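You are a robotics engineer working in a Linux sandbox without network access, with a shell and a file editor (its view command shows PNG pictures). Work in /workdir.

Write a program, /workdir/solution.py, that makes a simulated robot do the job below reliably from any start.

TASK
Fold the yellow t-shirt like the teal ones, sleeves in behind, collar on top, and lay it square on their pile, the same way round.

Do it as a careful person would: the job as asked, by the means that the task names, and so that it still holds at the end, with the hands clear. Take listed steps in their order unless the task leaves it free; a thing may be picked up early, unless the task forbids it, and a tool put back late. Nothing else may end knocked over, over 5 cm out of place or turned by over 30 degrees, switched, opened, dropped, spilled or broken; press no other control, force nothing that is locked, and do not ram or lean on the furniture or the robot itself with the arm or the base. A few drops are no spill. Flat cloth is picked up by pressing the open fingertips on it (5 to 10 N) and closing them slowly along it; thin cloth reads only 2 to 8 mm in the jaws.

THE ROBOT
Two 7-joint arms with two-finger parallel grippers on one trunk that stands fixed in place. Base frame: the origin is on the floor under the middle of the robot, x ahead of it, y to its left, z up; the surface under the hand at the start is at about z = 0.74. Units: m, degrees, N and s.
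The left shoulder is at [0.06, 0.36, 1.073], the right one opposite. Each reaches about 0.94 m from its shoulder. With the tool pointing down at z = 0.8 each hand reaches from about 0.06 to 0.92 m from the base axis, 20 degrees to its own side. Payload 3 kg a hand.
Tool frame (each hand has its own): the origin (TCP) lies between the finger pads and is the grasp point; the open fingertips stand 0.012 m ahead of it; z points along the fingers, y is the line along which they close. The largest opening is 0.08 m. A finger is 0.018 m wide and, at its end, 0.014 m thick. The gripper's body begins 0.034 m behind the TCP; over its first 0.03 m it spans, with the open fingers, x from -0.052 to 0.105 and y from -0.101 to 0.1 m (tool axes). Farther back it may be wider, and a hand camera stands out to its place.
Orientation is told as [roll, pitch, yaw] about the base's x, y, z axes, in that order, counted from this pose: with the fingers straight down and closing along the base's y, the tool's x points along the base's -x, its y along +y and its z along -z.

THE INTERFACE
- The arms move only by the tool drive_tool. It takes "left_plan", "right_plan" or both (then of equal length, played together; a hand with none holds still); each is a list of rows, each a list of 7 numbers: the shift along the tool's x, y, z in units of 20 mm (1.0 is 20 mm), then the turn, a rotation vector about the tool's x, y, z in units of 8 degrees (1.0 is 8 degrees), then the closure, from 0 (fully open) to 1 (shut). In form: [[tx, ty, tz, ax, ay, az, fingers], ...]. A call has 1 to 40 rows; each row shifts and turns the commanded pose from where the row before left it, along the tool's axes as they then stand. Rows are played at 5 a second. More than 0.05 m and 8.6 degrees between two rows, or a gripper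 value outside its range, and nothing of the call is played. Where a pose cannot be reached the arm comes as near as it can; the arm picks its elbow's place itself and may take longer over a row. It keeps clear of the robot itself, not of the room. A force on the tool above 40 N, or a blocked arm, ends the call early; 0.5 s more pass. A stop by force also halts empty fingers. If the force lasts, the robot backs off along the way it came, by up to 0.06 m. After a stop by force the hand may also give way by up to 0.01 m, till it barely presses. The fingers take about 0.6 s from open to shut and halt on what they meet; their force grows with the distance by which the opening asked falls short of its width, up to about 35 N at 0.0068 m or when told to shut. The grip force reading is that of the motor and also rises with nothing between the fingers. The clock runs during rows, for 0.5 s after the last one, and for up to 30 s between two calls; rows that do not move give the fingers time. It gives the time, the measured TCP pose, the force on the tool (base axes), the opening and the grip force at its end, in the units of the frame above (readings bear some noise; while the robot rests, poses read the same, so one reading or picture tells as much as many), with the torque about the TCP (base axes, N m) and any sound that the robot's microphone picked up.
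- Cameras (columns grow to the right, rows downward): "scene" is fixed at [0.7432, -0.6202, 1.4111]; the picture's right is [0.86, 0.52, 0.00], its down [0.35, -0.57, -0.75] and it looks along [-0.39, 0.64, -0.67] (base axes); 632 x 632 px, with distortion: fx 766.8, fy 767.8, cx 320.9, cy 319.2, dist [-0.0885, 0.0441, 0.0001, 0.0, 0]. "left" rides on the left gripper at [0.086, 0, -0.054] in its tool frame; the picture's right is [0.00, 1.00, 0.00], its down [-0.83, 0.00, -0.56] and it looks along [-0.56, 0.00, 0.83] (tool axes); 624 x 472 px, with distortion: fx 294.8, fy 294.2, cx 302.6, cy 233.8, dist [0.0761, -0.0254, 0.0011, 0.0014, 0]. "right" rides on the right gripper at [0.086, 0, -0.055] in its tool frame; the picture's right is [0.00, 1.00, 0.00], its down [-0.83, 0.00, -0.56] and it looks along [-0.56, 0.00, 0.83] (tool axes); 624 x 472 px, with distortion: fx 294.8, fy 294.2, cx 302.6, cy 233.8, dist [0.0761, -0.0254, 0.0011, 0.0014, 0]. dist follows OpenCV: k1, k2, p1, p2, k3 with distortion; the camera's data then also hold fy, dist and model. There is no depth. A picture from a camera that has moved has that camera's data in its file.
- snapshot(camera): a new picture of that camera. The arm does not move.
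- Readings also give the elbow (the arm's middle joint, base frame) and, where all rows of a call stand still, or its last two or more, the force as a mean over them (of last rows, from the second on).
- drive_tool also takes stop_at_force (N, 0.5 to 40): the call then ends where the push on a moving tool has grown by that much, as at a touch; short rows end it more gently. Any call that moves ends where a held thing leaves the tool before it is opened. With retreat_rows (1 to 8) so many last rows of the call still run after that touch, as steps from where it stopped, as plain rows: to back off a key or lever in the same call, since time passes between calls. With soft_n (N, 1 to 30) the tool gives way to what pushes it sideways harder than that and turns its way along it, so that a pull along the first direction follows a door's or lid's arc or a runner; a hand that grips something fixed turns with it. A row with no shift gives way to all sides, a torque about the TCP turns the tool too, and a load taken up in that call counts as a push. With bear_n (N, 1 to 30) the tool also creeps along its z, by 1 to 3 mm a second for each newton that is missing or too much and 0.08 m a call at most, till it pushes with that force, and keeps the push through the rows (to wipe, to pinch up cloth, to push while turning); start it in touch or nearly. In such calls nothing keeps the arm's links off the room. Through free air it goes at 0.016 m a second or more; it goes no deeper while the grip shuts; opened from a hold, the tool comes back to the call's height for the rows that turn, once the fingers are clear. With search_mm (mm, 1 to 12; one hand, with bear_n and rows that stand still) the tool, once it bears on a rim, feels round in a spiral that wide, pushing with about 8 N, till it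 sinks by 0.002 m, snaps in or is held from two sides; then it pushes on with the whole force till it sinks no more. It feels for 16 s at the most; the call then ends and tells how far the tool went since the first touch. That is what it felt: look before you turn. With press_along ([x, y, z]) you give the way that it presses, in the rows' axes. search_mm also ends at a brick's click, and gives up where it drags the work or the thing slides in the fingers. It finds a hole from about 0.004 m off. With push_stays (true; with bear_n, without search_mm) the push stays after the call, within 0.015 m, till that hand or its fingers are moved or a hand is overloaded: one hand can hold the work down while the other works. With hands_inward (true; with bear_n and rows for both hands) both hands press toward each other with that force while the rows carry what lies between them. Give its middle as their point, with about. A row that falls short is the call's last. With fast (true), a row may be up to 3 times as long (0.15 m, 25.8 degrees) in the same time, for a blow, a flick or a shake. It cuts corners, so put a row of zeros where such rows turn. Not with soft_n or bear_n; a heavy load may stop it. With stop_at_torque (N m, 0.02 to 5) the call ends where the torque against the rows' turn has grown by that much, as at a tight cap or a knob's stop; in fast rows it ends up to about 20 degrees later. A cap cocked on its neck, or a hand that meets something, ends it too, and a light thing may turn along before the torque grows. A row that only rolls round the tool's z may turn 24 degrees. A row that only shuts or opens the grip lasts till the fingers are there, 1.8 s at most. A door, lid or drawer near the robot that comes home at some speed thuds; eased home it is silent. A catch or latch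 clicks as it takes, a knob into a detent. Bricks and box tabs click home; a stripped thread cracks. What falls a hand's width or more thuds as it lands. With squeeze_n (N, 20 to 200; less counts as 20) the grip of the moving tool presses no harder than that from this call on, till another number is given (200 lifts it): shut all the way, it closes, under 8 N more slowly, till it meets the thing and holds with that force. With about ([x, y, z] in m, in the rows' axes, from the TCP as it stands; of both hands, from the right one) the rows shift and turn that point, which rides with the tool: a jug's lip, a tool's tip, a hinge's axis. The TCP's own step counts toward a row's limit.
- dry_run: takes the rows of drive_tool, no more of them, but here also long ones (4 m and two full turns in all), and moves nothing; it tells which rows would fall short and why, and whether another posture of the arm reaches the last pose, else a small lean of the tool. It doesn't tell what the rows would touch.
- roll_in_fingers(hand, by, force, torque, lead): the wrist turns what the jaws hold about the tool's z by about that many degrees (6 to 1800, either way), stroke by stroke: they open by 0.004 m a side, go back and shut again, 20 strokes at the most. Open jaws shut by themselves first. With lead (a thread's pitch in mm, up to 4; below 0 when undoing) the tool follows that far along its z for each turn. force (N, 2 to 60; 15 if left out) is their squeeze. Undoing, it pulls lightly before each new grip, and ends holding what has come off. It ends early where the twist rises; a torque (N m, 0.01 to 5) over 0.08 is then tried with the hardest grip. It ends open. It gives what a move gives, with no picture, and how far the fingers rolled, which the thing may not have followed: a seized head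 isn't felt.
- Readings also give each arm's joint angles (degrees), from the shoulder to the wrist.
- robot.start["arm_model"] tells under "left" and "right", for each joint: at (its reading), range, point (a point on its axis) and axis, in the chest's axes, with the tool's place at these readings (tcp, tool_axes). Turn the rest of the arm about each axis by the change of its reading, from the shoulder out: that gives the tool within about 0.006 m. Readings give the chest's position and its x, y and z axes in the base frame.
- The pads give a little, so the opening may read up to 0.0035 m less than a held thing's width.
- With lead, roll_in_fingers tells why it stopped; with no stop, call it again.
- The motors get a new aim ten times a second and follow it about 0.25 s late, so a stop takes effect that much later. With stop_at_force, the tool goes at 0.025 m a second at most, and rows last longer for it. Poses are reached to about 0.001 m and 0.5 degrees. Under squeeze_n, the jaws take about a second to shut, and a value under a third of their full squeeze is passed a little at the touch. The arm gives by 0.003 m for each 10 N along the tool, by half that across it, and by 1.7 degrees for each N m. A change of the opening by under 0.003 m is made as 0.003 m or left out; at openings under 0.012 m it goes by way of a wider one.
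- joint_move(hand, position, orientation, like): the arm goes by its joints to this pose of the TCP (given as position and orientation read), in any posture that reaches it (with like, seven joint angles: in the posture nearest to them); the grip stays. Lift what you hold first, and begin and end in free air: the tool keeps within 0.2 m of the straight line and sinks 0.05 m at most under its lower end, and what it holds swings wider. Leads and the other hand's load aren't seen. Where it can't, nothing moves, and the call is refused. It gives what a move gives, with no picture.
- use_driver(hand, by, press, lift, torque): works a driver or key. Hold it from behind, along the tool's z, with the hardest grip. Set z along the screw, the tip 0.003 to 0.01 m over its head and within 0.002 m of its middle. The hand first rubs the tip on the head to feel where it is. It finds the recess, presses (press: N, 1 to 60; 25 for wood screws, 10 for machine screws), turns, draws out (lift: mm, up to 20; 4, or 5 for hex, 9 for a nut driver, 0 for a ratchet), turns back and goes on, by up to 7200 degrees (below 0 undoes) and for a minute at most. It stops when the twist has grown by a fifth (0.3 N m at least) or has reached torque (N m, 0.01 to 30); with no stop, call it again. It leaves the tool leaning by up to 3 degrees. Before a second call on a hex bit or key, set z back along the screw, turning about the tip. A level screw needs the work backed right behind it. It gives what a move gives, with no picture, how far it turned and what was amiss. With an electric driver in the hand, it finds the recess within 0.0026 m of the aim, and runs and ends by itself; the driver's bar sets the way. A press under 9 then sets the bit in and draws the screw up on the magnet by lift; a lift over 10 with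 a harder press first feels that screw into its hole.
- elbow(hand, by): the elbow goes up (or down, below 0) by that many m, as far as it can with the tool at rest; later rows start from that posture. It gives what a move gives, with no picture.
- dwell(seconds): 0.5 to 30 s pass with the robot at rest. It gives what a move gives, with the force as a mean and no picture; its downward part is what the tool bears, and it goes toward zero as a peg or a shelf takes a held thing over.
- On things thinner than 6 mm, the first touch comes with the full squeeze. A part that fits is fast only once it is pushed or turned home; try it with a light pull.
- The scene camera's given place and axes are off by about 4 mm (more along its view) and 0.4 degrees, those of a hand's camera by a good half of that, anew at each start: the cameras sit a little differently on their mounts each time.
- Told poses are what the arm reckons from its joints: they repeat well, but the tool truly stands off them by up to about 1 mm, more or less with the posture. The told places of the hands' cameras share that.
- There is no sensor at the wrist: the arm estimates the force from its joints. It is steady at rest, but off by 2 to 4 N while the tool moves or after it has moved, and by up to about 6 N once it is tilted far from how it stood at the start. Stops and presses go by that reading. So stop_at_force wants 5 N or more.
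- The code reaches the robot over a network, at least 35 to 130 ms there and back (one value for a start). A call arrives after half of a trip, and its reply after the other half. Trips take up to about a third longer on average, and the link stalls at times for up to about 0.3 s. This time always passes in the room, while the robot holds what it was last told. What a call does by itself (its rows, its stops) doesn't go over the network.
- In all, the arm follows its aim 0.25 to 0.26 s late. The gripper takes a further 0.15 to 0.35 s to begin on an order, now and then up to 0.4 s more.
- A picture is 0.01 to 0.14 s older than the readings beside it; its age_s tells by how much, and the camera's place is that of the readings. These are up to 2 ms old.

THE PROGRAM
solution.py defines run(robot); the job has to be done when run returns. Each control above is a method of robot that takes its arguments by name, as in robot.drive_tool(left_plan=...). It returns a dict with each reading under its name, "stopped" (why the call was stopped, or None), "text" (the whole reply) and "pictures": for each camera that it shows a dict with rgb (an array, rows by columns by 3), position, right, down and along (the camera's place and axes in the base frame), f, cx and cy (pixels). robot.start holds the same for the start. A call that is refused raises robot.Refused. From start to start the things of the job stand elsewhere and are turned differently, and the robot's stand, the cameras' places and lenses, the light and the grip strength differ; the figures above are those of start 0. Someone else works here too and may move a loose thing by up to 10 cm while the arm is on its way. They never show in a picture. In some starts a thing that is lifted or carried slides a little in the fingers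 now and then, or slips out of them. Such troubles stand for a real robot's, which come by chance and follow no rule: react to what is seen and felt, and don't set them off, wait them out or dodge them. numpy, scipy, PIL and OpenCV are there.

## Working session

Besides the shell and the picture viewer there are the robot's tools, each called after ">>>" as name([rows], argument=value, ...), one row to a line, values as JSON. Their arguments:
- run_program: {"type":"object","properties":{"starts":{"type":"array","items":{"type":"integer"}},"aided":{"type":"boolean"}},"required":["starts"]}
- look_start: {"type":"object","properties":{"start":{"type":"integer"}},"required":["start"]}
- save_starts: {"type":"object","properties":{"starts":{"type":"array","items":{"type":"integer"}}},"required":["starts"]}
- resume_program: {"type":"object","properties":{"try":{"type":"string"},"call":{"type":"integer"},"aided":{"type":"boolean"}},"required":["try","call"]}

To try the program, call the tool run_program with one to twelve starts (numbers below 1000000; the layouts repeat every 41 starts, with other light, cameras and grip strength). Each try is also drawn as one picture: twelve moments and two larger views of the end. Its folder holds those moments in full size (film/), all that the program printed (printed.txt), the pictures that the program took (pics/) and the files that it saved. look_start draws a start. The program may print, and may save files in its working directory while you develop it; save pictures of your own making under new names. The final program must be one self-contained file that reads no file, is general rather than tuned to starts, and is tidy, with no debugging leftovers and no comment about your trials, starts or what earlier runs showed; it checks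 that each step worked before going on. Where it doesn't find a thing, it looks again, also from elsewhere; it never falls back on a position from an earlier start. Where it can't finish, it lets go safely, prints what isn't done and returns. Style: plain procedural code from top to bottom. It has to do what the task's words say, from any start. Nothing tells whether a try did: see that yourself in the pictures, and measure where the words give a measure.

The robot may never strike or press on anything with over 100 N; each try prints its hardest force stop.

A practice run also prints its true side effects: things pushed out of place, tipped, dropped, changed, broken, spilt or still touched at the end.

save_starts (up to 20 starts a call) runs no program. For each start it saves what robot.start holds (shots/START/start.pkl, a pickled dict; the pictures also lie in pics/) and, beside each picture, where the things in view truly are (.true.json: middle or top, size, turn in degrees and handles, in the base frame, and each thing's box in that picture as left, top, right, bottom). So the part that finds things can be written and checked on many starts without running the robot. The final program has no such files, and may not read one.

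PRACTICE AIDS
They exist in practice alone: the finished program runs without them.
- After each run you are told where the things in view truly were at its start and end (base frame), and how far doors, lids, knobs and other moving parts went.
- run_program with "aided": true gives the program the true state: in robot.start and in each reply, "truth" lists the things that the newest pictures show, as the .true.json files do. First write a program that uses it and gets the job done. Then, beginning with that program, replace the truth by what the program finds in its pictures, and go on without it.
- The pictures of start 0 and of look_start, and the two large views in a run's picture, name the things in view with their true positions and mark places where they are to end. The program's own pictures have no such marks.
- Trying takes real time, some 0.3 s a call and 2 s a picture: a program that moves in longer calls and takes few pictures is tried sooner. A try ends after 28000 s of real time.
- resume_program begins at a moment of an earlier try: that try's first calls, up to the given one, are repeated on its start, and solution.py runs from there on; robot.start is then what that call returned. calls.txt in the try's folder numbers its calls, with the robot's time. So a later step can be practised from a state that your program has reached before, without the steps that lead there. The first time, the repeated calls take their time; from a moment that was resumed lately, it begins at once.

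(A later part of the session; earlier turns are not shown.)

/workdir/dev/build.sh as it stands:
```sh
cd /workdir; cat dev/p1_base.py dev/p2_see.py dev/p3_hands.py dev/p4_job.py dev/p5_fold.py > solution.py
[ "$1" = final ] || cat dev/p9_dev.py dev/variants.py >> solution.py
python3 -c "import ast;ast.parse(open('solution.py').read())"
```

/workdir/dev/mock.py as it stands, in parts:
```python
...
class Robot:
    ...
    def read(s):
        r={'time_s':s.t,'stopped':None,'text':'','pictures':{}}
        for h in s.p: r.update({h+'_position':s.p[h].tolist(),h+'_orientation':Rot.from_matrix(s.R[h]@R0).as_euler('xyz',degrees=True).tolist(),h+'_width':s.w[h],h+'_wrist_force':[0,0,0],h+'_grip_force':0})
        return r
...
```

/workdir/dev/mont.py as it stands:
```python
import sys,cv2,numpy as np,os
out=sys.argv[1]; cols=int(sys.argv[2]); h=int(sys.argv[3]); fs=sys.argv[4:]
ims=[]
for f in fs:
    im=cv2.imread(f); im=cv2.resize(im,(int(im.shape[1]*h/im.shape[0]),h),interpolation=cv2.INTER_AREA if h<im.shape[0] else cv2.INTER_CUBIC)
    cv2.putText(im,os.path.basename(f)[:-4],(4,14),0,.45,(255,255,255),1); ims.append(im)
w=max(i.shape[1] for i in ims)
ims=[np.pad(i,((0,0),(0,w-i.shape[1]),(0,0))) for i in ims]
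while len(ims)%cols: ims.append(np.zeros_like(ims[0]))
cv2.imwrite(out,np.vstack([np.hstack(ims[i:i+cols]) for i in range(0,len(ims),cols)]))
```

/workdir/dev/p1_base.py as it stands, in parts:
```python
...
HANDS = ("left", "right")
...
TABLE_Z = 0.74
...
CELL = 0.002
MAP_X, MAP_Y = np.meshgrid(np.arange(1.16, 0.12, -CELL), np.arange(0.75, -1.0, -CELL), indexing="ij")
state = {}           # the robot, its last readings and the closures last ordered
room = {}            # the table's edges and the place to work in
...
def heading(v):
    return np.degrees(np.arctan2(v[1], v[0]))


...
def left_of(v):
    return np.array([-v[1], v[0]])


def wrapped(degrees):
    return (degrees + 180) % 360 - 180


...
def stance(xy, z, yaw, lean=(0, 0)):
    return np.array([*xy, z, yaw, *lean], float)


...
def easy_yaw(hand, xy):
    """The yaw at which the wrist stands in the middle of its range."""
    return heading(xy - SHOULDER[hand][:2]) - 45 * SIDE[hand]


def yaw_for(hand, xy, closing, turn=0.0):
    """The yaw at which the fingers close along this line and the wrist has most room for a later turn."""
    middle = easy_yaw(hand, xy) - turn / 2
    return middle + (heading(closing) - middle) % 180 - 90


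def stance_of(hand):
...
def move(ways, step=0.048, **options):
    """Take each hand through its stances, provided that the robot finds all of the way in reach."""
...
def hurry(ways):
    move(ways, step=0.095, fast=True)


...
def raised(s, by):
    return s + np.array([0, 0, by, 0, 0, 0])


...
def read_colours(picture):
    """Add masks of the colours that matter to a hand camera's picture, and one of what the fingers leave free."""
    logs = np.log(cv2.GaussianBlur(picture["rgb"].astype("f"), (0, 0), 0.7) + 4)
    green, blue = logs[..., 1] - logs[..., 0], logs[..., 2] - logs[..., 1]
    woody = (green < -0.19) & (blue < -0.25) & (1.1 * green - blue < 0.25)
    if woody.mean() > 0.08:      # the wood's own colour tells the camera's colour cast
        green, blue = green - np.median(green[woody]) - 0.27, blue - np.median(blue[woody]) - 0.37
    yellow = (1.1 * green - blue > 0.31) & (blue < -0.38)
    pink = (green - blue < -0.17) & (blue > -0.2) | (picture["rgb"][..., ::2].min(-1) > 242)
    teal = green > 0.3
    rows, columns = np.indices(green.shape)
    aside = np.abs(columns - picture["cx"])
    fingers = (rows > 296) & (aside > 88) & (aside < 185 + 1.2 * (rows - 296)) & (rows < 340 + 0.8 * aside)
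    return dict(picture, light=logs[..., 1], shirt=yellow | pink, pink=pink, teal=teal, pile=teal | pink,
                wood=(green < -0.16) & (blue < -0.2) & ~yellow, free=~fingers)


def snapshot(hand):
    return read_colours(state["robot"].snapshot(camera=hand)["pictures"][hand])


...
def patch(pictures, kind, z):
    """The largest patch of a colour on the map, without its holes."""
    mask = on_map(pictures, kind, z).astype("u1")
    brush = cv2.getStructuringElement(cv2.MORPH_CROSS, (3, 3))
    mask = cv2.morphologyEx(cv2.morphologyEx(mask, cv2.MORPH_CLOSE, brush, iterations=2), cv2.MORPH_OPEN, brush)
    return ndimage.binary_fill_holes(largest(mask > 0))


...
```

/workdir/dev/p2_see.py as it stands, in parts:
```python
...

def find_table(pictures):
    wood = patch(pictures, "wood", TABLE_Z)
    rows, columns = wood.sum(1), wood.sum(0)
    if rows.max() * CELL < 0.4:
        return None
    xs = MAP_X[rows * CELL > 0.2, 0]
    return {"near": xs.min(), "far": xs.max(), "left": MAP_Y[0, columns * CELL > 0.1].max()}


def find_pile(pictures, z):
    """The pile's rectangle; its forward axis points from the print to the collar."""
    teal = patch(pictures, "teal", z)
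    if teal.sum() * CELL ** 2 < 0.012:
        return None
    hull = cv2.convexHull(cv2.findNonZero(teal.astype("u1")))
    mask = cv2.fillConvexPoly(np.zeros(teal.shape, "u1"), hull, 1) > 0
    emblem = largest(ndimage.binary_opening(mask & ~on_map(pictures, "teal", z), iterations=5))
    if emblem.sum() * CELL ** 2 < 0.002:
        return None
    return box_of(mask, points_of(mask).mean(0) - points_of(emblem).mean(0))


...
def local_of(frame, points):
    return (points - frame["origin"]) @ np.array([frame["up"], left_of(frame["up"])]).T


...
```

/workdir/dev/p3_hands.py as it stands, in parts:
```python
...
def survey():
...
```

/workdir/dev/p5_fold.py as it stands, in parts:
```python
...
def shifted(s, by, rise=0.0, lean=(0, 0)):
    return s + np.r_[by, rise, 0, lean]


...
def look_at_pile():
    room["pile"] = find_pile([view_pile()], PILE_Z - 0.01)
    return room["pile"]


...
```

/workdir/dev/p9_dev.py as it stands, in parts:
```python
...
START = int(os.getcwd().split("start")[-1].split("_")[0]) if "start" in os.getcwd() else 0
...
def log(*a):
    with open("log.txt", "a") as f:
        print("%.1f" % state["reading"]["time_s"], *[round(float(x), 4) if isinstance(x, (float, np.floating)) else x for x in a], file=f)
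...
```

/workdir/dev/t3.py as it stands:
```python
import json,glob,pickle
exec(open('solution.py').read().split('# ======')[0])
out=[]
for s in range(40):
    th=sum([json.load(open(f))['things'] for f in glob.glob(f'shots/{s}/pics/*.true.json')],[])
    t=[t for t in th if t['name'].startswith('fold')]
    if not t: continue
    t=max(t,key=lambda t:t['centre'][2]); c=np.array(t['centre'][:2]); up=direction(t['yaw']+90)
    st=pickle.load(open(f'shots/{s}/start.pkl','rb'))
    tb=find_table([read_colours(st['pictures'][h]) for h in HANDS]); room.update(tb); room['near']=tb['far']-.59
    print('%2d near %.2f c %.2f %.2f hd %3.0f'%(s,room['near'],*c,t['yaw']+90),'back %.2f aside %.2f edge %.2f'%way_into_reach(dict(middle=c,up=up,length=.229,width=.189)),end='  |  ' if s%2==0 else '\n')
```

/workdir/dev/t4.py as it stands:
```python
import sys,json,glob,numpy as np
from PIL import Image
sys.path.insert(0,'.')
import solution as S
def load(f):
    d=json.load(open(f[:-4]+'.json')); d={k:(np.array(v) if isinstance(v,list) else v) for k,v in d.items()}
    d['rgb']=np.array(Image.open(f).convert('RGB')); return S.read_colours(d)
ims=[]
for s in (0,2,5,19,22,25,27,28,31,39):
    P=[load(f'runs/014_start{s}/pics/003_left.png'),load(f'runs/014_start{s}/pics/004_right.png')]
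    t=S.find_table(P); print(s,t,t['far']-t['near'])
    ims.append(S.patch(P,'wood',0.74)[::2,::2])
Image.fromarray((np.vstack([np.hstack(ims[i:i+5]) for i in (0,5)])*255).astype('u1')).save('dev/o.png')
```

View /workdir/dev/o.png

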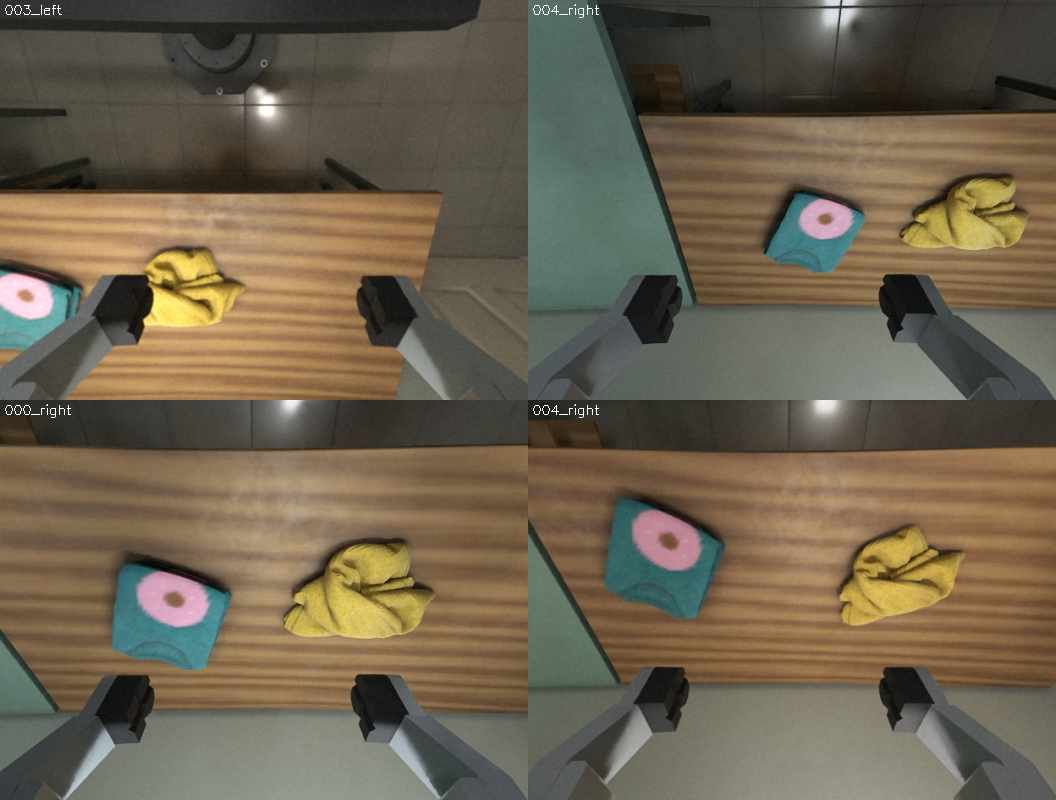

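```bash
cd /workdir && python3 - <<'E'
import re
p=open('dev/p1_base.py').read()
p=p.replace('''    if woody.mean() > 0.08:      # the wood's own colour tells the camera's colour cast
        green, blue = green - np.median(green[woody]) - 0.27, blue - np.median(blue[woody]) - 0.37
''','''    lit = logs[..., 0] > np.percentile(logs[..., 0], 85) - 0.65
    if woody.mean() > 0.08:      # the wood's own colour tells the camera's colour cast
        green, blue = green - np.median(green[woody]) - 0.27, blue - np.median(blue[woody]) - 0.37
''').replace("wood=(green < -0.16) & (blue < -0.2) & ~yellow,","wood=(green < -0.16) & (blue < -0.2) & lit & ~yellow,")
open('dev/p1_base.py','w').write(p)
p=open('dev/p2_see.py').read()
a=p.index('def find_table'); b=p.index('def find_pile')
p=p[:a]+'''def find_table(pictures):
    wood = patch(pictures, "wood", TABLE_Z)
    if wood.sum() * CELL ** 2 < 0.25:
        return None
    xs, ys = np.ma.array(MAP_X, mask=~wood), np.ma.array(MAP_Y, mask=~wood)
    return {"near": np.percentile(xs.min(0).compressed(), 30), "far": np.percentile(xs.max(0).compressed(), 75),
            "left": np.percentile(ys.max(1).compressed(), 90)}


'''+p[b:]
open('dev/p2_see.py','w').write(p)
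E
sh dev/build.sh; python3 dev/t4.py; python3 dev/t3.py
```

```text
0 {'near': np.float64(0.3459999999999992), 'far': np.float64(0.9259999999999997), 'left': np.float64(0.3199999999999996)} 0.5800000000000005
2 {'near': np.float64(0.2479999999999991), 'far': np.float64(0.8179999999999996), 'left': np.float64(0.36799999999999966)} 0.5700000000000005
5 {'near': np.float64(0.2499999999999991), 'far': np.float64(0.8319999999999996), 'left': np.float64(0.3219999999999996)} 0.5820000000000005
19 {'near': np.float64(0.3479999999999992), 'far': np.float64(0.9259999999999997), 'left': np.float64(0.3159999999999996)} 0.5780000000000005
22 {'near': np.float64(0.3479999999999992), 'far': np.float64(0.9339999999999997), 'left': np.float64(0.46599999999999975)} 0.5860000000000005
25 {'near': np.float64(0.39799999999999924), 'far': np.float64(0.9929999999999998), 'left': np.float64(0.36999999999999966)} 0.5950000000000005
27 {'near': np.float64(0.4519999999999993), 'far': np.float64(1.0439999999999998), 'left': np.float64(0.5219999999999998)} 0.5920000000000005
28 {'near': np.float64(0.39999999999999925), 'far': np.float64(0.9879999999999998), 'left': np.float64(0.3219999999999996)} 0.5880000000000005
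31 {'near': np.float64(0.3499999999999992), 'far': np.float64(0.9319999999999997), 'left': np.float64(0.47199999999999975)} 0.5820000000000005
39 {'near': np.float64(0.4479999999999993), 'far': np.float64(1.0299999999999998), 'left': np.float64(0.5159999999999998)} 0.5820000000000005
 0 near 0.34 c 0.70 -0.60 hd  27 back 0.00 aside 0.27 edge -0.22  |   1 near 0.44 c 0.69 -0.34 hd   1 back 0.00 aside 0.14 edge -0.10
 2 near 0.24 c 0.59 -0.58 hd  -9 back 0.12 aside 0.20 edge -0.26  |   3 near 0.24 c 0.55 -0.55 hd  -8 back 0.00 aside 0.26 edge -0.18
 4 near 0.40 c 0.62 -0.37 hd   9 back 0.00 aside 0.05 edge -0.21  |   5 near 0.24 c 0.45 -0.63 hd  -2 back 0.00 aside 0.20 edge -0.33
 6 near 0.33 c 0.54 -0.43 hd  22 back 0.00 aside 0.05 edge -0.26  |   7 near 0.34 c 0.66 -0.52 hd  29 back 0.00 aside 0.19 edge -0.22
 8 near 0.34 c 0.60 -0.42 hd  21 back 0.00 aside 0.06 edge -0.23  |   9 near 0.34 c 0.56 -0.65 hd  10 back 0.00 aside 0.24 edge -0.30
10 near 0.39 c 0.74 -0.31 hd  16 back 0.00 aside 0.10 edge -0.09  |  11 near 0.34 c 0.53 -0.41 hd -20 back 0.00 aside 0.18 edge -0.11
12 near 0.45 c 0.67 -0.52 hd  18 back 0.00 aside 0.18 edge -0.22  |  13 near 0.29 c 0.54 -0.40 hd  23 back 0.00 aside 0.02 edge -0.25
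14 near 0.34 c 0.65 -0.42 hd  -8 back 0.16 aside 0.02 edge -0.27  |  15 near 0.39 c 0.62 -0.48 hd  33 back 0.00 aside 0.15 edge -0.22
16 near 0.29 c 0.57 -0.34 hd  11 back 0.00 aside 0.00 edge -0.23  |  17 near 0.29 c 0.65 -0.57 hd  17 back 0.00 aside 0.22 edge -0.24
18 near 0.24 c 0.55 -0.44 hd -13 back 0.00 aside 0.17 edge -0.15  |  19 near 0.34 c 0.55 -0.66 hd -27 back 0.18 aside 0.33 edge -0.15
20 near 0.29 c 0.57 -0.56 hd  -3 back 0.00 aside 0.26 edge -0.20  |  21 near 0.39 c 0.65 -0.48 hd  14 back 0.00 aside 0.14 edge -0.23
22 near 0.34 c 0.68 -0.45 hd -22 back 0.18 aside 0.12 edge -0.14  |  23 near 0.34 c 0.53 -0.55 hd  21 back 0.00 aside 0.15 edge -0.28
24 near 0.24 c 0.49 -0.39 hd -15 back 0.00 aside 0.04 edge -0.23  |  26 near 0.24 c 0.44 -0.52 hd  34 back 0.00 aside 0.12 edge -0.28  |  27 near 0.45 c 0.72 -0.35 hd -21 back 0.16 aside 0.11 edge -0.06
28 near 0.40 c 0.58 -0.57 hd -26 back 0.16 aside 0.28 edge -0.12  |  29 near 0.34 c 0.69 -0.36 hd -20 back 0.16 aside 0.02 edge -0.16
30 near 0.44 c 0.65 -0.31 hd  15 back 0.00 aside 0.00 edge -0.19  |  31 near 0.34 c 0.69 -0.36 hd -31 back 0.18 aside 0.00 edge -0.13
32 near 0.33 c 0.60 -0.51 hd  22 back 0.00 aside 0.14 edge -0.25  |  33 near 0.24 c 0.58 -0.58 hd   2 back 0.00 aside 0.24 edge -0.24
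34 near 0.44 c 0.67 -0.46 hd  19 back 0.00 aside 0.13 edge -0.21  |  35 near 0.34 c 0.52 -0.42 hd   5 back 0.00 aside 0.02 edge -0.29
36 near 0.34 c 0.51 -0.50 hd  -1 back 0.00 aside 0.12 edge -0.29  |  37 near 0.34 c 0.53 -0.36 hd -27 back 0.04 aside 0.06 edge -0.16
38 near 0.29 c 0.62 -0.35 hd  22 back 0.00 aside 0.01 edge -0.21  |  39 near 0.44 c 0.80 -0.44 hd  12 back 0.00 aside 0.29 edge -0.04
```

```bash
cd /workdir && cat > dev/variants.py <<'E'
def show(tag):
    p=look_at_pile(); T=sorted([t for t in state["truth"] if t["name"][0]=="f"],key=lambda t:-t["centre"][2])
    log(tag,"seen",p["middle"],round(heading(p["up"]),1),p["length"],p["width"],"err",*[(np.round(1000*local_of({"origin":p["middle"],"up":p["up"]},np.array(t["centre"][:2]))),round(t["yaw"]+90-heading(p["up"]))) for t in T])
    return p
def push(pile, way, distance, lean, clear, step):
    half = (pile["length"] if abs(way @ pile["up"]) > 0.7 else pile["width"]) / 2
    touch = pile["middle"] - way * (half + 0.017)
    yaw = easy_yaw("right", touch) + wrapped(heading(-way) - easy_yaw("right", touch)) if lean>8 else \
        yaw_for("right", touch, left_of(way))
    z = TABLE_Z + clear + 0.012*np.cos(np.radians(lean)) + 0.009*np.sin(np.radians(lean))
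    start = stance(touch - 0.02 * way, z, yaw, lean * way)
    state["closure"]["right"] = 0.0
    hurry({"right": [raised(start, 0.12), raised(start, 0.04), raised(start, 0.01), start]})
    end = shifted(start, way * (0.02 + distance))
    try: move({"right": [end]}, step=step)
    except RuntimeError as e: log("STOP")
    state["robot"].snapshot(camera="right")
    end=stance_of("right")
    move({"right": [shifted(end, -0.025 * way, 0.005), shifted(end, -0.03 * way, 0.12)]})
    room["pile"]=dict(pile,middle=pile["middle"]+way*distance)
    p=show("lean %d clear %.3f step %.3f"%(lean,clear,step)); log("   moved", (p["middle"]-pile["middle"])@way, "of", distance)
    return p
def run(robot):
    state.update(robot=robot, reading=robot.start, closure={hand: 0.0 for hand in HANDS})
    survey()
    p=show("A")
    step={5:.02,2:.01,9:.02,33:.03}[START]; clear={5:.003,2:.003,9:.006,33:.003}[START]
    for l0,l in ((0,15),(8,22),(8,30),(8,40)):
        p=push(p,left_of(p["up"]),.12,l0,clear,step)
        p=push(p,-left_of(p["up"]),.12,l,clear,step)
E
sh dev/build.sh
```

```text
(no output)
```

>>> run_program(starts=[5,2,9,33], aided=true)

```text
start 5: the program ran to its end; ended at 77 s after 87 calls; force stops 1, the hardest at 40 N; side effects: tee pile was pushed out of place; picture: runs/015_start5/film.png
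truly, at the start (base frame, m): yellow t-shirt middle [0.516, -0.199, 0.766], its own corners (two of the hem, then the upper outer ends) [[0.531, -0.211, 0.741], [0.514, -0.146, 0.741], [0.503, -0.105, 0.745], [0.558, -0.288, 0.741]], the middle of its top edge [0.547, -0.089, 0.741], 24% lying open; folded t-shirt middle [0.452, -0.627, 0.771], turned -92.0 degrees; folded t-shirt middle [0.462, -0.626, 0.75], turned -94.0 degrees
truly, at the end (base frame, m): yellow t-shirt middle [0.516, -0.199, 0.766], its own corners (two of the hem, then the upper outer ends) [[0.531, -0.211, 0.741], [0.514, -0.146, 0.741], [0.503, -0.105, 0.745], [0.558, -0.288, 0.741]], the middle of its top edge [0.547, -0.089, 0.741], 24% lying open; folded t-shirt middle [0.442, -0.522, 0.771], turned -77.0 degrees; folded t-shirt middle [0.454, -0.516, 0.75], turned -79.0 degrees

start 2: the program ran to its end; ended at 89 s after 87 calls; force stops 1, the hardest at 40 N; side effects: tee pile was pushed out of place; picture: runs/015_start2/film.png
truly, at the start (base frame, m): yellow t-shirt middle [0.578, -0.135, 0.766], its own corners (two of the hem, then the upper outer ends) [[0.597, -0.136, 0.741], [0.547, -0.092, 0.741], [0.515, -0.064, 0.745], [0.664, -0.185, 0.741]], the middle of its top edge [0.542, -0.026, 0.741], 24% lying open; folded t-shirt middle [0.591, -0.584, 0.771], turned -99.0 degrees; folded t-shirt middle [0.601, -0.588, 0.75], turned -101.0 degrees
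truly, at the end (base frame, m): yellow t-shirt middle [0.578, -0.135, 0.766], its own corners (two of the hem, then the upper outer ends) [[0.597, -0.136, 0.741], [0.547, -0.092, 0.741], [0.515, -0.064, 0.745], [0.664, -0.185, 0.741]], the middle of its top edge [0.542, -0.026, 0.741], 24% lying open; folded t-shirt middle [0.608, -0.521, 0.771], turned -95.0 degrees

start 9: the program ran to its end; ended at 69 s after 87 calls; force stops 2, the hardest at 40 N; side effects: tee pile was pushed out of place; picture: runs/015_start9/film.png
truly, at the start (base frame, m): yellow t-shirt middle [0.67, -0.261, 0.766], its own corners (two of the hem, then the upper outer ends) [[0.687, -0.27, 0.741], [0.658, -0.209, 0.741], [0.64, -0.171, 0.745], [0.729, -0.341, 0.741]], the middle of its top edge [0.68, -0.147, 0.741], 24% lying open; folded t-shirt middle [0.565, -0.649, 0.771], turned -80.0 degrees; folded t-shirt middle [0.576, -0.637, 0.75], turned -82.0 degrees
truly, at the end (base frame, m): yellow t-shirt middle [0.67, -0.261, 0.766], its own corners (two of the hem, then the upper outer ends) [[0.687, -0.27, 0.741], [0.658, -0.209, 0.741], [0.64, -0.171, 0.745], [0.729, -0.341, 0.741]], the middle of its top edge [0.68, -0.147, 0.741], 24% lying open; folded t-shirt middle [0.536, -0.497, 0.771], turned -75.0 degrees; folded t-shirt middle [0.545, -0.488, 0.75], turned -75.0 degrees

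start 33: the program ran to its end; ended at 70 s after 87 calls; force stops 1, the hardest at 40 N; side effects: tee pile was pushed out of place; picture: runs/015_start33/film.png
truly, at the start (base frame, m): yellow t-shirt middle [0.543, -0.211, 0.766], its own corners (two of the hem, then the upper outer ends) [[0.56, -0.217, 0.741], [0.525, -0.16, 0.741], [0.503, -0.125, 0.745], [0.61, -0.283, 0.741]], the middle of its top edge [0.54, -0.096, 0.741], 24% lying open; folded t-shirt middle [0.584, -0.58, 0.771], turned -88.0 degrees; folded t-shirt middle [0.594, -0.576, 0.75], turned -91.0 degrees
truly, at the end (base frame, m): yellow t-shirt middle [0.544, -0.211, 0.764], its own corners (two of the hem, then the upper outer ends) [[0.56, -0.217, 0.741], [0.525, -0.16, 0.741], [0.503, -0.125, 0.745], [0.61, -0.284, 0.741]], the middle of its top edge [0.54, -0.096, 0.741], 24% lying open; folded t-shirt middle [0.582, -0.483, 0.771], turned -92.0 degrees; folded t-shirt middle [0.593, -0.485, 0.75], turned -92.0 degrees
```

```bash
cd /workdir && for s in 5 2 9 33; do echo == $s; grep -E "seen|moved|STOP" runs/015_start$s/log.txt | sed 's/array//g' | tr -d '\n' | sed 's/of 0.12/\n/g' | cut -c1-260; done; python3 dev/mont.py dev/o.png 4 300 $(ls runs/015_start5/pics/*right.png | sed -n '4~2p')
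```

```text
== 5
4.6 A seen [ 0.455 -0.628] -1.6 0.2134 0.1758 err (([-3.,  1.]), 0) (([7., 3.]), -2)13.2 lean 0 clear 0.003 step 0.020 seen [ 0.455 -0.511] 2.6 0.2137 0.1761 err (([-4.,  2.]), -1) (([ 8., -4.]), -3)13.2    moved 0.1177 
21.9 lean 15 clear 0.003 step 0.020 seen [ 0.461 -0.627] 2.3 0.2136 0.1753 err (([-4.,  2.]), 0) (([ 8., -3.]), -2)21.9    moved 0.1169 
30.5 lean 8 clear 0.003 step 0.020 seen [ 0.452 -0.51 ] 6.2 0.2144 0.1751 err (([-4.,  1.]), 0) (([10.,  2.]), -2)30.5    moved 0.1178 
39.3 lean 22 clear 0.003 step 0.020 seen [ 0.466 -0.627] 5.7 0.2142 0.1758 err (([-4.,  1.]), -1) (([9., 0.]), -3)39.3    moved 0.1178 
48.6 lean 8 clear 0.003 step 0.020 seen [ 0.45  -0.512] 9.8 0.2141 0.1754 err (([-5.,  2.]), 0) (([9., 5.]), -3)48.6    moved 0.1157 
58.8 lean 30 clear 0.003 step 0.020 seen [ 0.469 -0.63 ] 9.6 0.2144 0.1753 err (([-4.,  2.]), -1) (([9., 4.]), -3)58.8    moved 0.1195 
68.1 lean 8 clear 0.003 step 0.020 seen [ 0.445 -0.516] 13.7 0.2134 0.175 err (([-4.,  2.]), -1) (([9., 5.]), -3)68.1    moved 0.1166 
72.2 STOP76.6 lean 40 clear 0.003 step 0.020 seen [ 0.447 -0.524] 12.2 0.2135 0.1792 err (([-4.,  3.]), 1) (([9., 6.]), -1)76.6    moved 0.0081 
== 2
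4.8 A seen [ 0.585 -0.586] -8.3 0.212 0.1747 err (([6., 3.]), -1) (([16.,  0.]), -3)16.8 lean 0 clear 0.003 step 0.010 seen [ 0.599 -0.471] -5.5 0.2112 0.173 err (([5., 3.]), 0) (([15., -6.]), -1)16.8    moved 0.1163 
28.2 lean 15 clear 0.003 step 0.010 seen [ 0.588 -0.589] -7.1 0.2113 0.1737 err (([6., 3.]), -1) (([15., -8.]), -2)28.2    moved 0.1193 
38.0 lean 8 clear 0.003 step 0.010 seen [ 0.6   -0.471] -4.6 0.2107 0.1735 err (([6., 3.]), 0)38.0    moved 0.1187 
47.9 lean 22 clear 0.003 step 0.010 seen [ 0.591 -0.591] -6.7 0.2099 0.174 err (([6., 3.]), 0)47.9    moved 0.1196 
57.5 lean 8 clear 0.003 step 0.010 seen [ 0.603 -0.475] -3.5 0.2105 0.1731 err (([6., 3.]), -1)57.5    moved 0.1159 
68.1 lean 30 clear 0.003 step 0.010 seen [ 0.595 -0.596] -5.7 0.2109 0.174 err (([6., 3.]), 0)68.1    moved 0.1211 
79.6 lean 8 clear 0.003 step 0.010 seen [ 0.605 -0.479] -3.0 0.2111 0.1736 err (([6., 3.]), -1)79.6    moved 0.1173 
84.9 STOP89.2 lean 40 clear 0.003 step 0.010 seen [ 0.603 -0.524] -4.3 0.2103 0.1746 err (([5., 3.]), -1)89.2    moved 0.0448 
== 9
4.0 A seen [ 0.561 -0.648] 9.9 0.2149 0.1776 err (([ 4., -1.]), 0) (([16.,  9.]), -2)13.3 lean 0 clear 0.006 step 0.020 seen [ 0.539 -0.53 ] 13.3 0.2161 0.1778 err (([ 2., -1.]), 0) (([15., -0.]), -1)13.3    moved 0.1207 
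21.7 lean 15 clear 0.006 step 0.020 seen [ 0.565 -0.64 ] 11.8 0.2157 0.1776 err (([ 2., -0.]), -1) (([14.,  0.]), -2)21.7    moved 0.1134 
30.1 lean 8 clear 0.006 step 0.020 seen [ 0.536 -0.525] 14.7 0.2162 0.1777 err (([ 3., -0.]), 0) (([15.,  2.]), -2)30.1    moved 0.1182 
38.7 lean 22 clear 0.006 step 0.020 seen [ 0.565 -0.639] 12.9 0.216 0.1781 err (([3., 1.]), 0) (([15.,  3.]), -1)38.7    moved 0.1168 
46.5 lean 8 clear 0.006 step 0.020 seen [ 0.537 -0.523] 16.3 0.2165 0.1781 err (([ 2., -0.]), 0) (([13.,  1.]), -2)46.5    moved 0.1188 
50.7 STOP53.9 lean 30 clear 0.006 step 0.020 seen [ 0.548 -0.568] 14.0 0.2157 0.1797 err (([ 4., -0.]), 1) (([15.,  2.]), -1)53.9    moved 0.0461 
61.7 lean 8 clear 0.006 step 0.020 seen [ 0.521 -0.455] 17.0 0.2168 0.1778 err (([ 3., -1.]), 0) (([13.,  0.]), -1)61.7    moved 0.116 
66.0 STOP69.2 lean 40 clear 0.006 step 0.020 seen [ 0.533 -0.496] 14.6 0.2164 0.1797 err (([ 3., -2.]), 0) (([13.,  5.]), 0)69.2    moved 0.0425 
== 33
4.6 A seen [ 0.585 -0.58 ] 2.0 0.2156 0.1776 err (([-1., -0.]), 0) (([9., 4.]), -3)12.0 lean 0 clear 0.003 step 0.030 seen [ 0.577 -0.461] 5.9 0.2158 0.1768 err (([-1., -0.]), -1) (([13., -3.]), -2)12.0    moved 0.1193 
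21.8 lean 15 clear 0.003 step 0.030 seen [ 0.587 -0.574] 3.8 0.2149 0.1765 err (([0., 0.]), -1) (([14., -3.]), -1)21.8    moved 0.1139 
29.2 lean 8 clear 0.003 step 0.030 seen [ 0.576 -0.455] 5.0 0.2151 0.1766 err (([-1.,  0.]), 0) (([13.,  1.]), 0)29.2    moved 0.1196 
37.0 lean 22 clear 0.003 step 0.030 seen [ 0.584 -0.572] 1.6 0.214 0.1758 err (([-1., -0.]), 0)37.0    moved 0.1168 
45.2 lean 8 clear 0.003 step 0.030 seen [ 0.581 -0.453] 2.6 0.2149 0.1762 err (([-1., -0.]), 0) (([13.,  1.]), 0)45.2    moved 0.1188 
54.2 lean 30 clear 0.003 step 0.030 seen [ 0.582 -0.574] -1.0 0.2147 0.1763 err (([-1.,  0.]), 0) (([10.,  0.]), 0)54.2    moved 0.1213 
62.2 lean 8 clear 0.003 step 0.030 seen [ 0.583 -0.458] 0.3 0.214 0.1763 err (([-0.,  0.]), 0) (([13.,  1.]), 0)62.2    moved 0.1161 
66.8 STOP70.2 lean 40 clear 0.003 step 0.030 seen [ 0.582 -0.483] -2.8 0.2142 0.1772 err (([0., 0.]), 1) (([11., -1.]), 1)70.2    moved 0.0249 
```

View /workdir/dev/o.png

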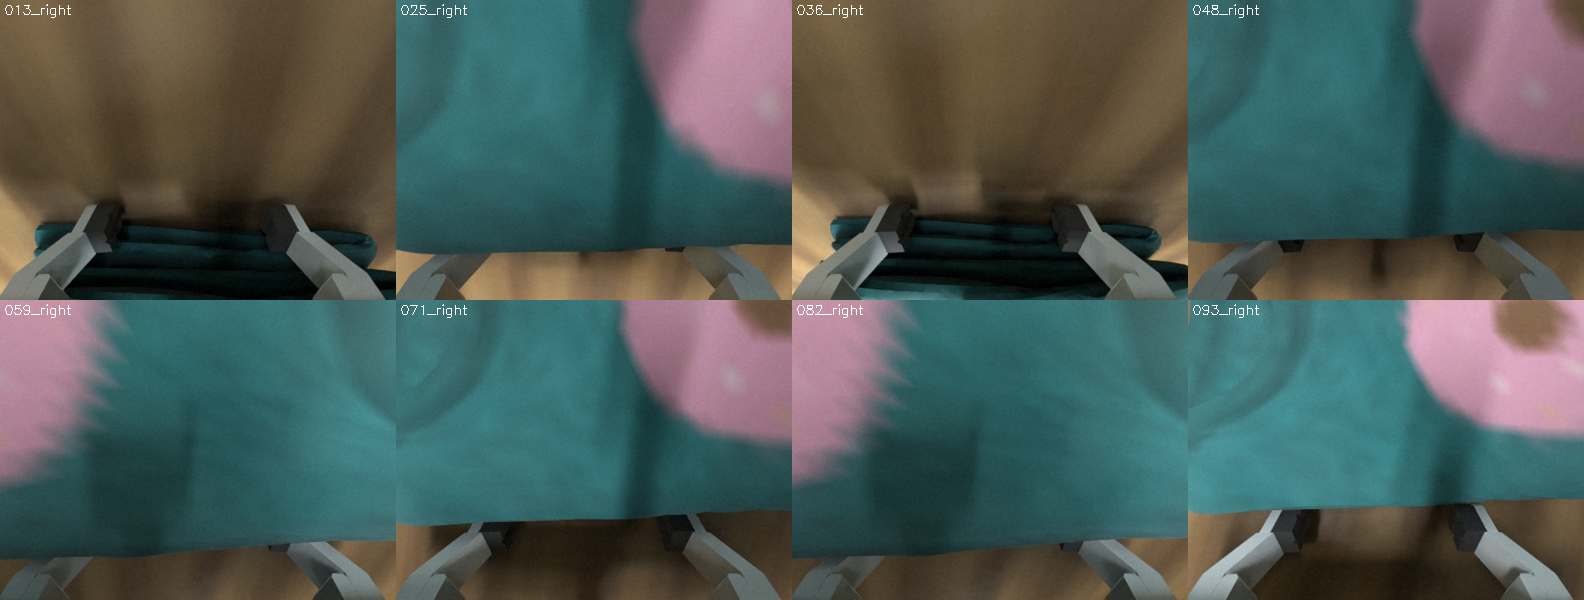

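```bash
cd /workdir && cat dev/stages.py; python3 dev/stages.py 006 1,2,10,11 0:4 0.0025 4
```

```text
import sys,glob,os,pickle
exec(open('/workdir/dev/p1_base.py').read())
# usage: stages.py run [starts] [looks a:b] [scale]
run=sys.argv[1]; ds=sorted(glob.glob(f'/workdir/runs/{run}_start*'),key=lambda s:int(s.split('start')[-1].split('_')[0]))
if len(sys.argv)>2 and sys.argv[2]!='all': ds=[d for d in ds if d.split('start')[-1].split('_')[0] in sys.argv[2].split(',')]
sl=slice(*[int(x) if x else None for x in (sys.argv[3] if len(sys.argv)>3 else ':').split(':')])
res=float(sys.argv[4]) if len(sys.argv)>4 else 0.003
cols=int(sys.argv[5]) if len(sys.argv)>5 else 10
tiles=[]
for d in ds:
    for f in sorted(glob.glob(d+'/l[0-9]*.pkl'))[sl]:
        pics,T,rm,did=pickle.load(open(f,'rb'))
        X,Y=np.meshgrid(rm['near']+np.arange(0.56,-0.02,-res),rm['middle']+np.arange(0.32,-0.26,-res),indexing='ij')
        im=cv2.remap(pics[0]['rgb'],*pixels_of(pics[0],X,Y,.746),cv2.INTER_CUBIC)
        if T:
            for p,c in zip(T['own_corners']+[T['neck']],[(255,0,0)]*2+[(0,0,255)]*2+[(0,160,0)]): cv2.circle(im,(int((Y[0,0]-p[1])/res),int((X[0,0]-p[0])/res)),2,c,-1)
        cv2.putText(im,d.split('start')[-1]+' '+f[-6:-4]+' '+did,(3,12),0,.42,(255,255,255)); tiles.append(im)
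while len(tiles)%cols: tiles.append(tiles[0]*0)
cv2.imwrite('/workdir/dev/o.png',np.vstack([np.hstack(tiles[i:i+cols]) for i in range(0,len(tiles),cols)])[:,:,::-1])Traceback (most recent call last):
  File "/workdir/dev/stages.py", line 13, in <module>
    X,Y=np.meshgrid(rm['near']+np.arange(0.56,-0.02,-res),rm['middle']+np.arange(0.32,-0.26,-res),indexing='ij')
                    ~~^^^^^^^^
IndexError: invalid index to scalar variable.
```

View /workdir/dev/o.png

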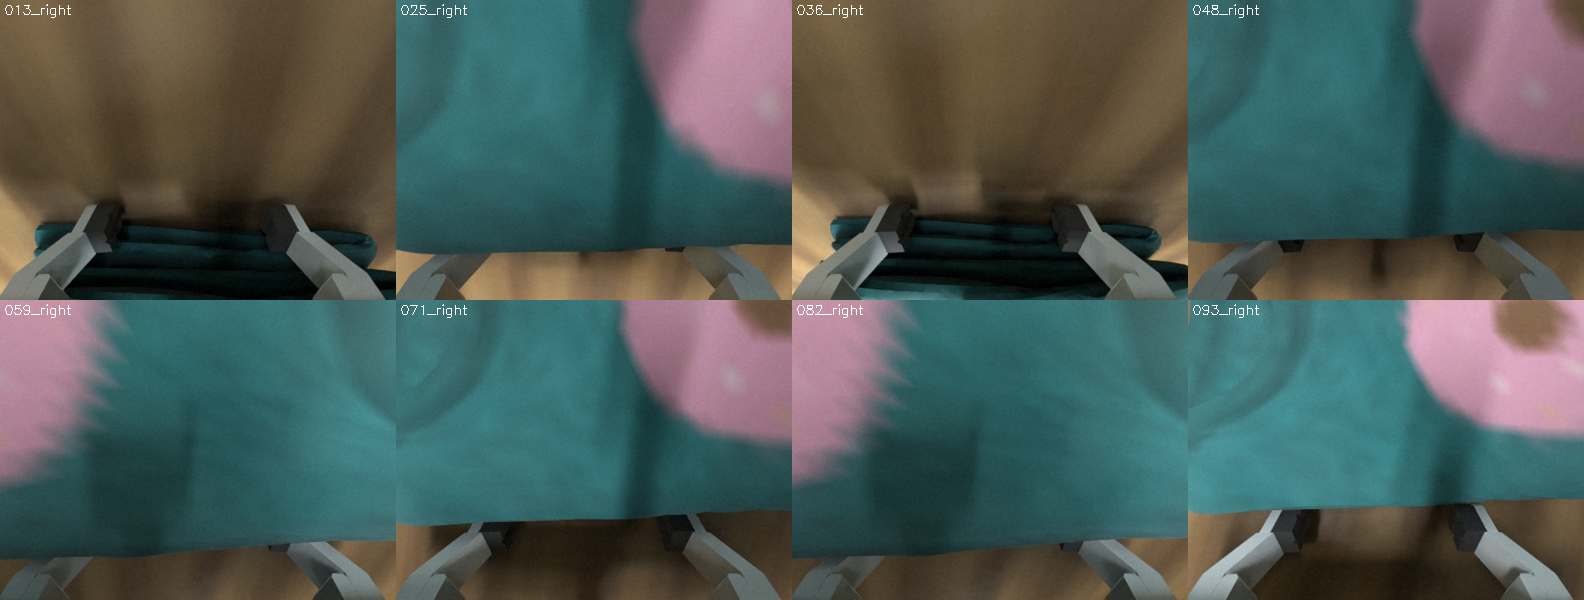

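```bash
cd /workdir && python3 dev/stages.py 009 all 1:4 0.003 9
```

```text
(no output)
```

View /workdir/dev/o.png

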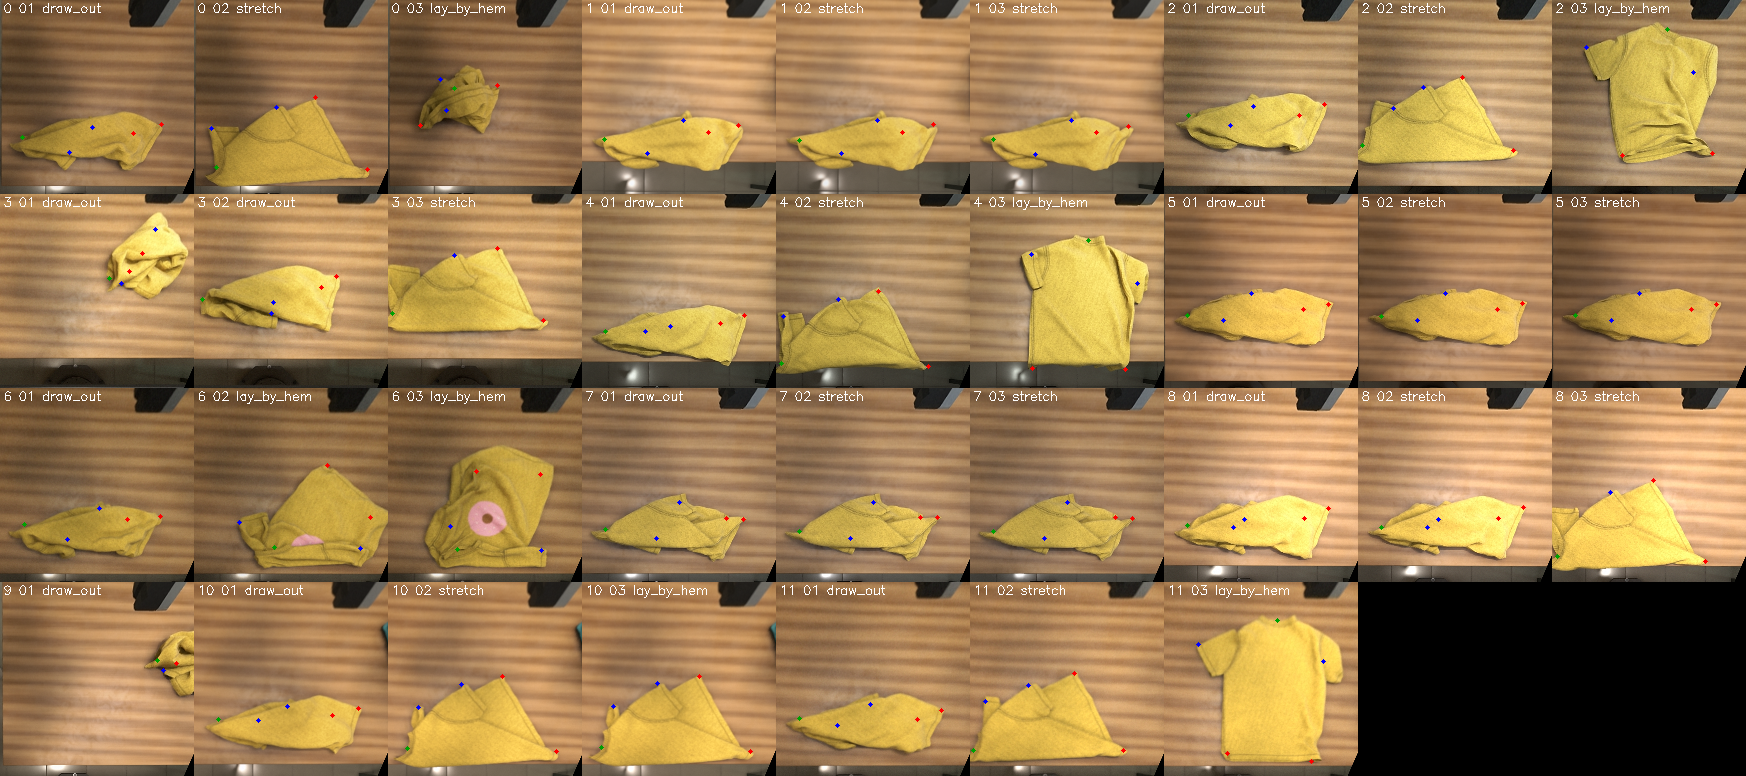

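```bash
cd /workdir && ls runs/013_start10 runs/013_start10/pics | tr '\n' ' '; python3 dev/stages.py 013 all : 0.0014 4; cp dev/o.png dev/o2.png; python3 dev/mont.py dev/o.png 3 420 $(ls runs/013_start10/pics/*scene.png | tail -5) runs/013_start10/film/11*; cat dev/mock.py
```

```text
runs/013_start10: calls.txt film film.png l00.pkl l01.pkl l02.pkl l03.pkl log.txt pics printed.txt solution.py  runs/013_start10/pics: 052_left.json 052_left.png 053_right.json 053_right.png 061_scene.json 061_scene.png 062_left.json 062_left.png 063_right.json 063_right.png 072_left.json 072_left.png 073_right.json 073_right.png 081_scene.json 081_scene.png 082_left.json 082_left.png 083_right.json 083_right.png 092_left.json 092_left.png 093_right.json 093_right.png 100_scene.json 100_scene.png 101_left.json 101_left.png 102_right.json 102_right.png 105_scene.json 105_scene.png 106_left.json 106_left.png 107_right.json 107_right.png 111_left.json 111_left.png 112_right.json 112_right.png import sys,os,pickle,numpy as np,time
from scipy.spatial.transform import Rotation as Rot
os.makedirs('/tmp/mock_start%s'%sys.argv[1],exist_ok=True); os.chdir('/tmp/mock_start%s'%sys.argv[1]); open('log.txt','w')
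sys.path.insert(0,'/workdir'); import solution as S
R0=np.diag([-1.,1,-1])
class Robot:
    class Refused(Exception): pass
    def __init__(s,seq):
        s.p={'left':np.array([.48,.01,1.05]),'right':np.array([.5,-.39,1.05])}; s.R={h:R0 for h in s.p}; s.w={h:.08 for h in s.p}; s.t=0; s.seq=seq; s.k=-1
        s.start=s.read()
    def read(s):
        r={'time_s':s.t,'stopped':None,'text':'','pictures':{}}
        for h in s.p: r.update({h+'_position':s.p[h].tolist(),h+'_orientation':Rot.from_matrix(s.R[h]@R0).as_euler('xyz',degrees=True).tolist(),h+'_width':s.w[h],h+'_wrist_force':[0,0,0],h+'_grip_force':0})
        return r
    def dry_run(s,**k): return {'text':'ok'}
    def dwell(s,**k): return s.read()
    def drive_tool(s,**k):
        m=3 if k.get('fast') else 1
        assert len({len(k[h+'_plan']) for h in s.p if h+'_plan' in k})==1
        for h in s.p:
            for r in k.get(h+'_plan',[]):
                n=len(k[h+'_plan']); assert n<=40
                assert all(type(x) in(int,float) for x in r),r
                assert np.linalg.norm(r[:3])*.02<=.05*m and np.linalg.norm(r[3:6])*8<=8.6*m and 0<=r[6]<=1,r
                s.p[h]=s.p[h]+s.R[h]@r[:3]*.02; s.R[h]=s.R[h]@Rot.from_rotvec(np.array(r[3:6])*8,degrees=True).as_matrix(); s.w[h]=max(.003,.08*(1-r[6]))
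        s.t+=n*.2+.5; return s.read()
    def snapshot(s,camera):
        if camera=='left': s.k+=1; s.both=True
        pics=pickle.load(open(s.seq[min(s.k,len(s.seq)-1) if s.both else 0],'rb'))[0]
        if camera=='right': s.both=False
        return {'pictures':{camera:pics[camera=='right']}}
t=time.time(); S.run(Robot(['/workdir/runs/'+a+'.pkl' for a in sys.argv[2:]])); print(open('log.txt').read(),time.time()-t)
```

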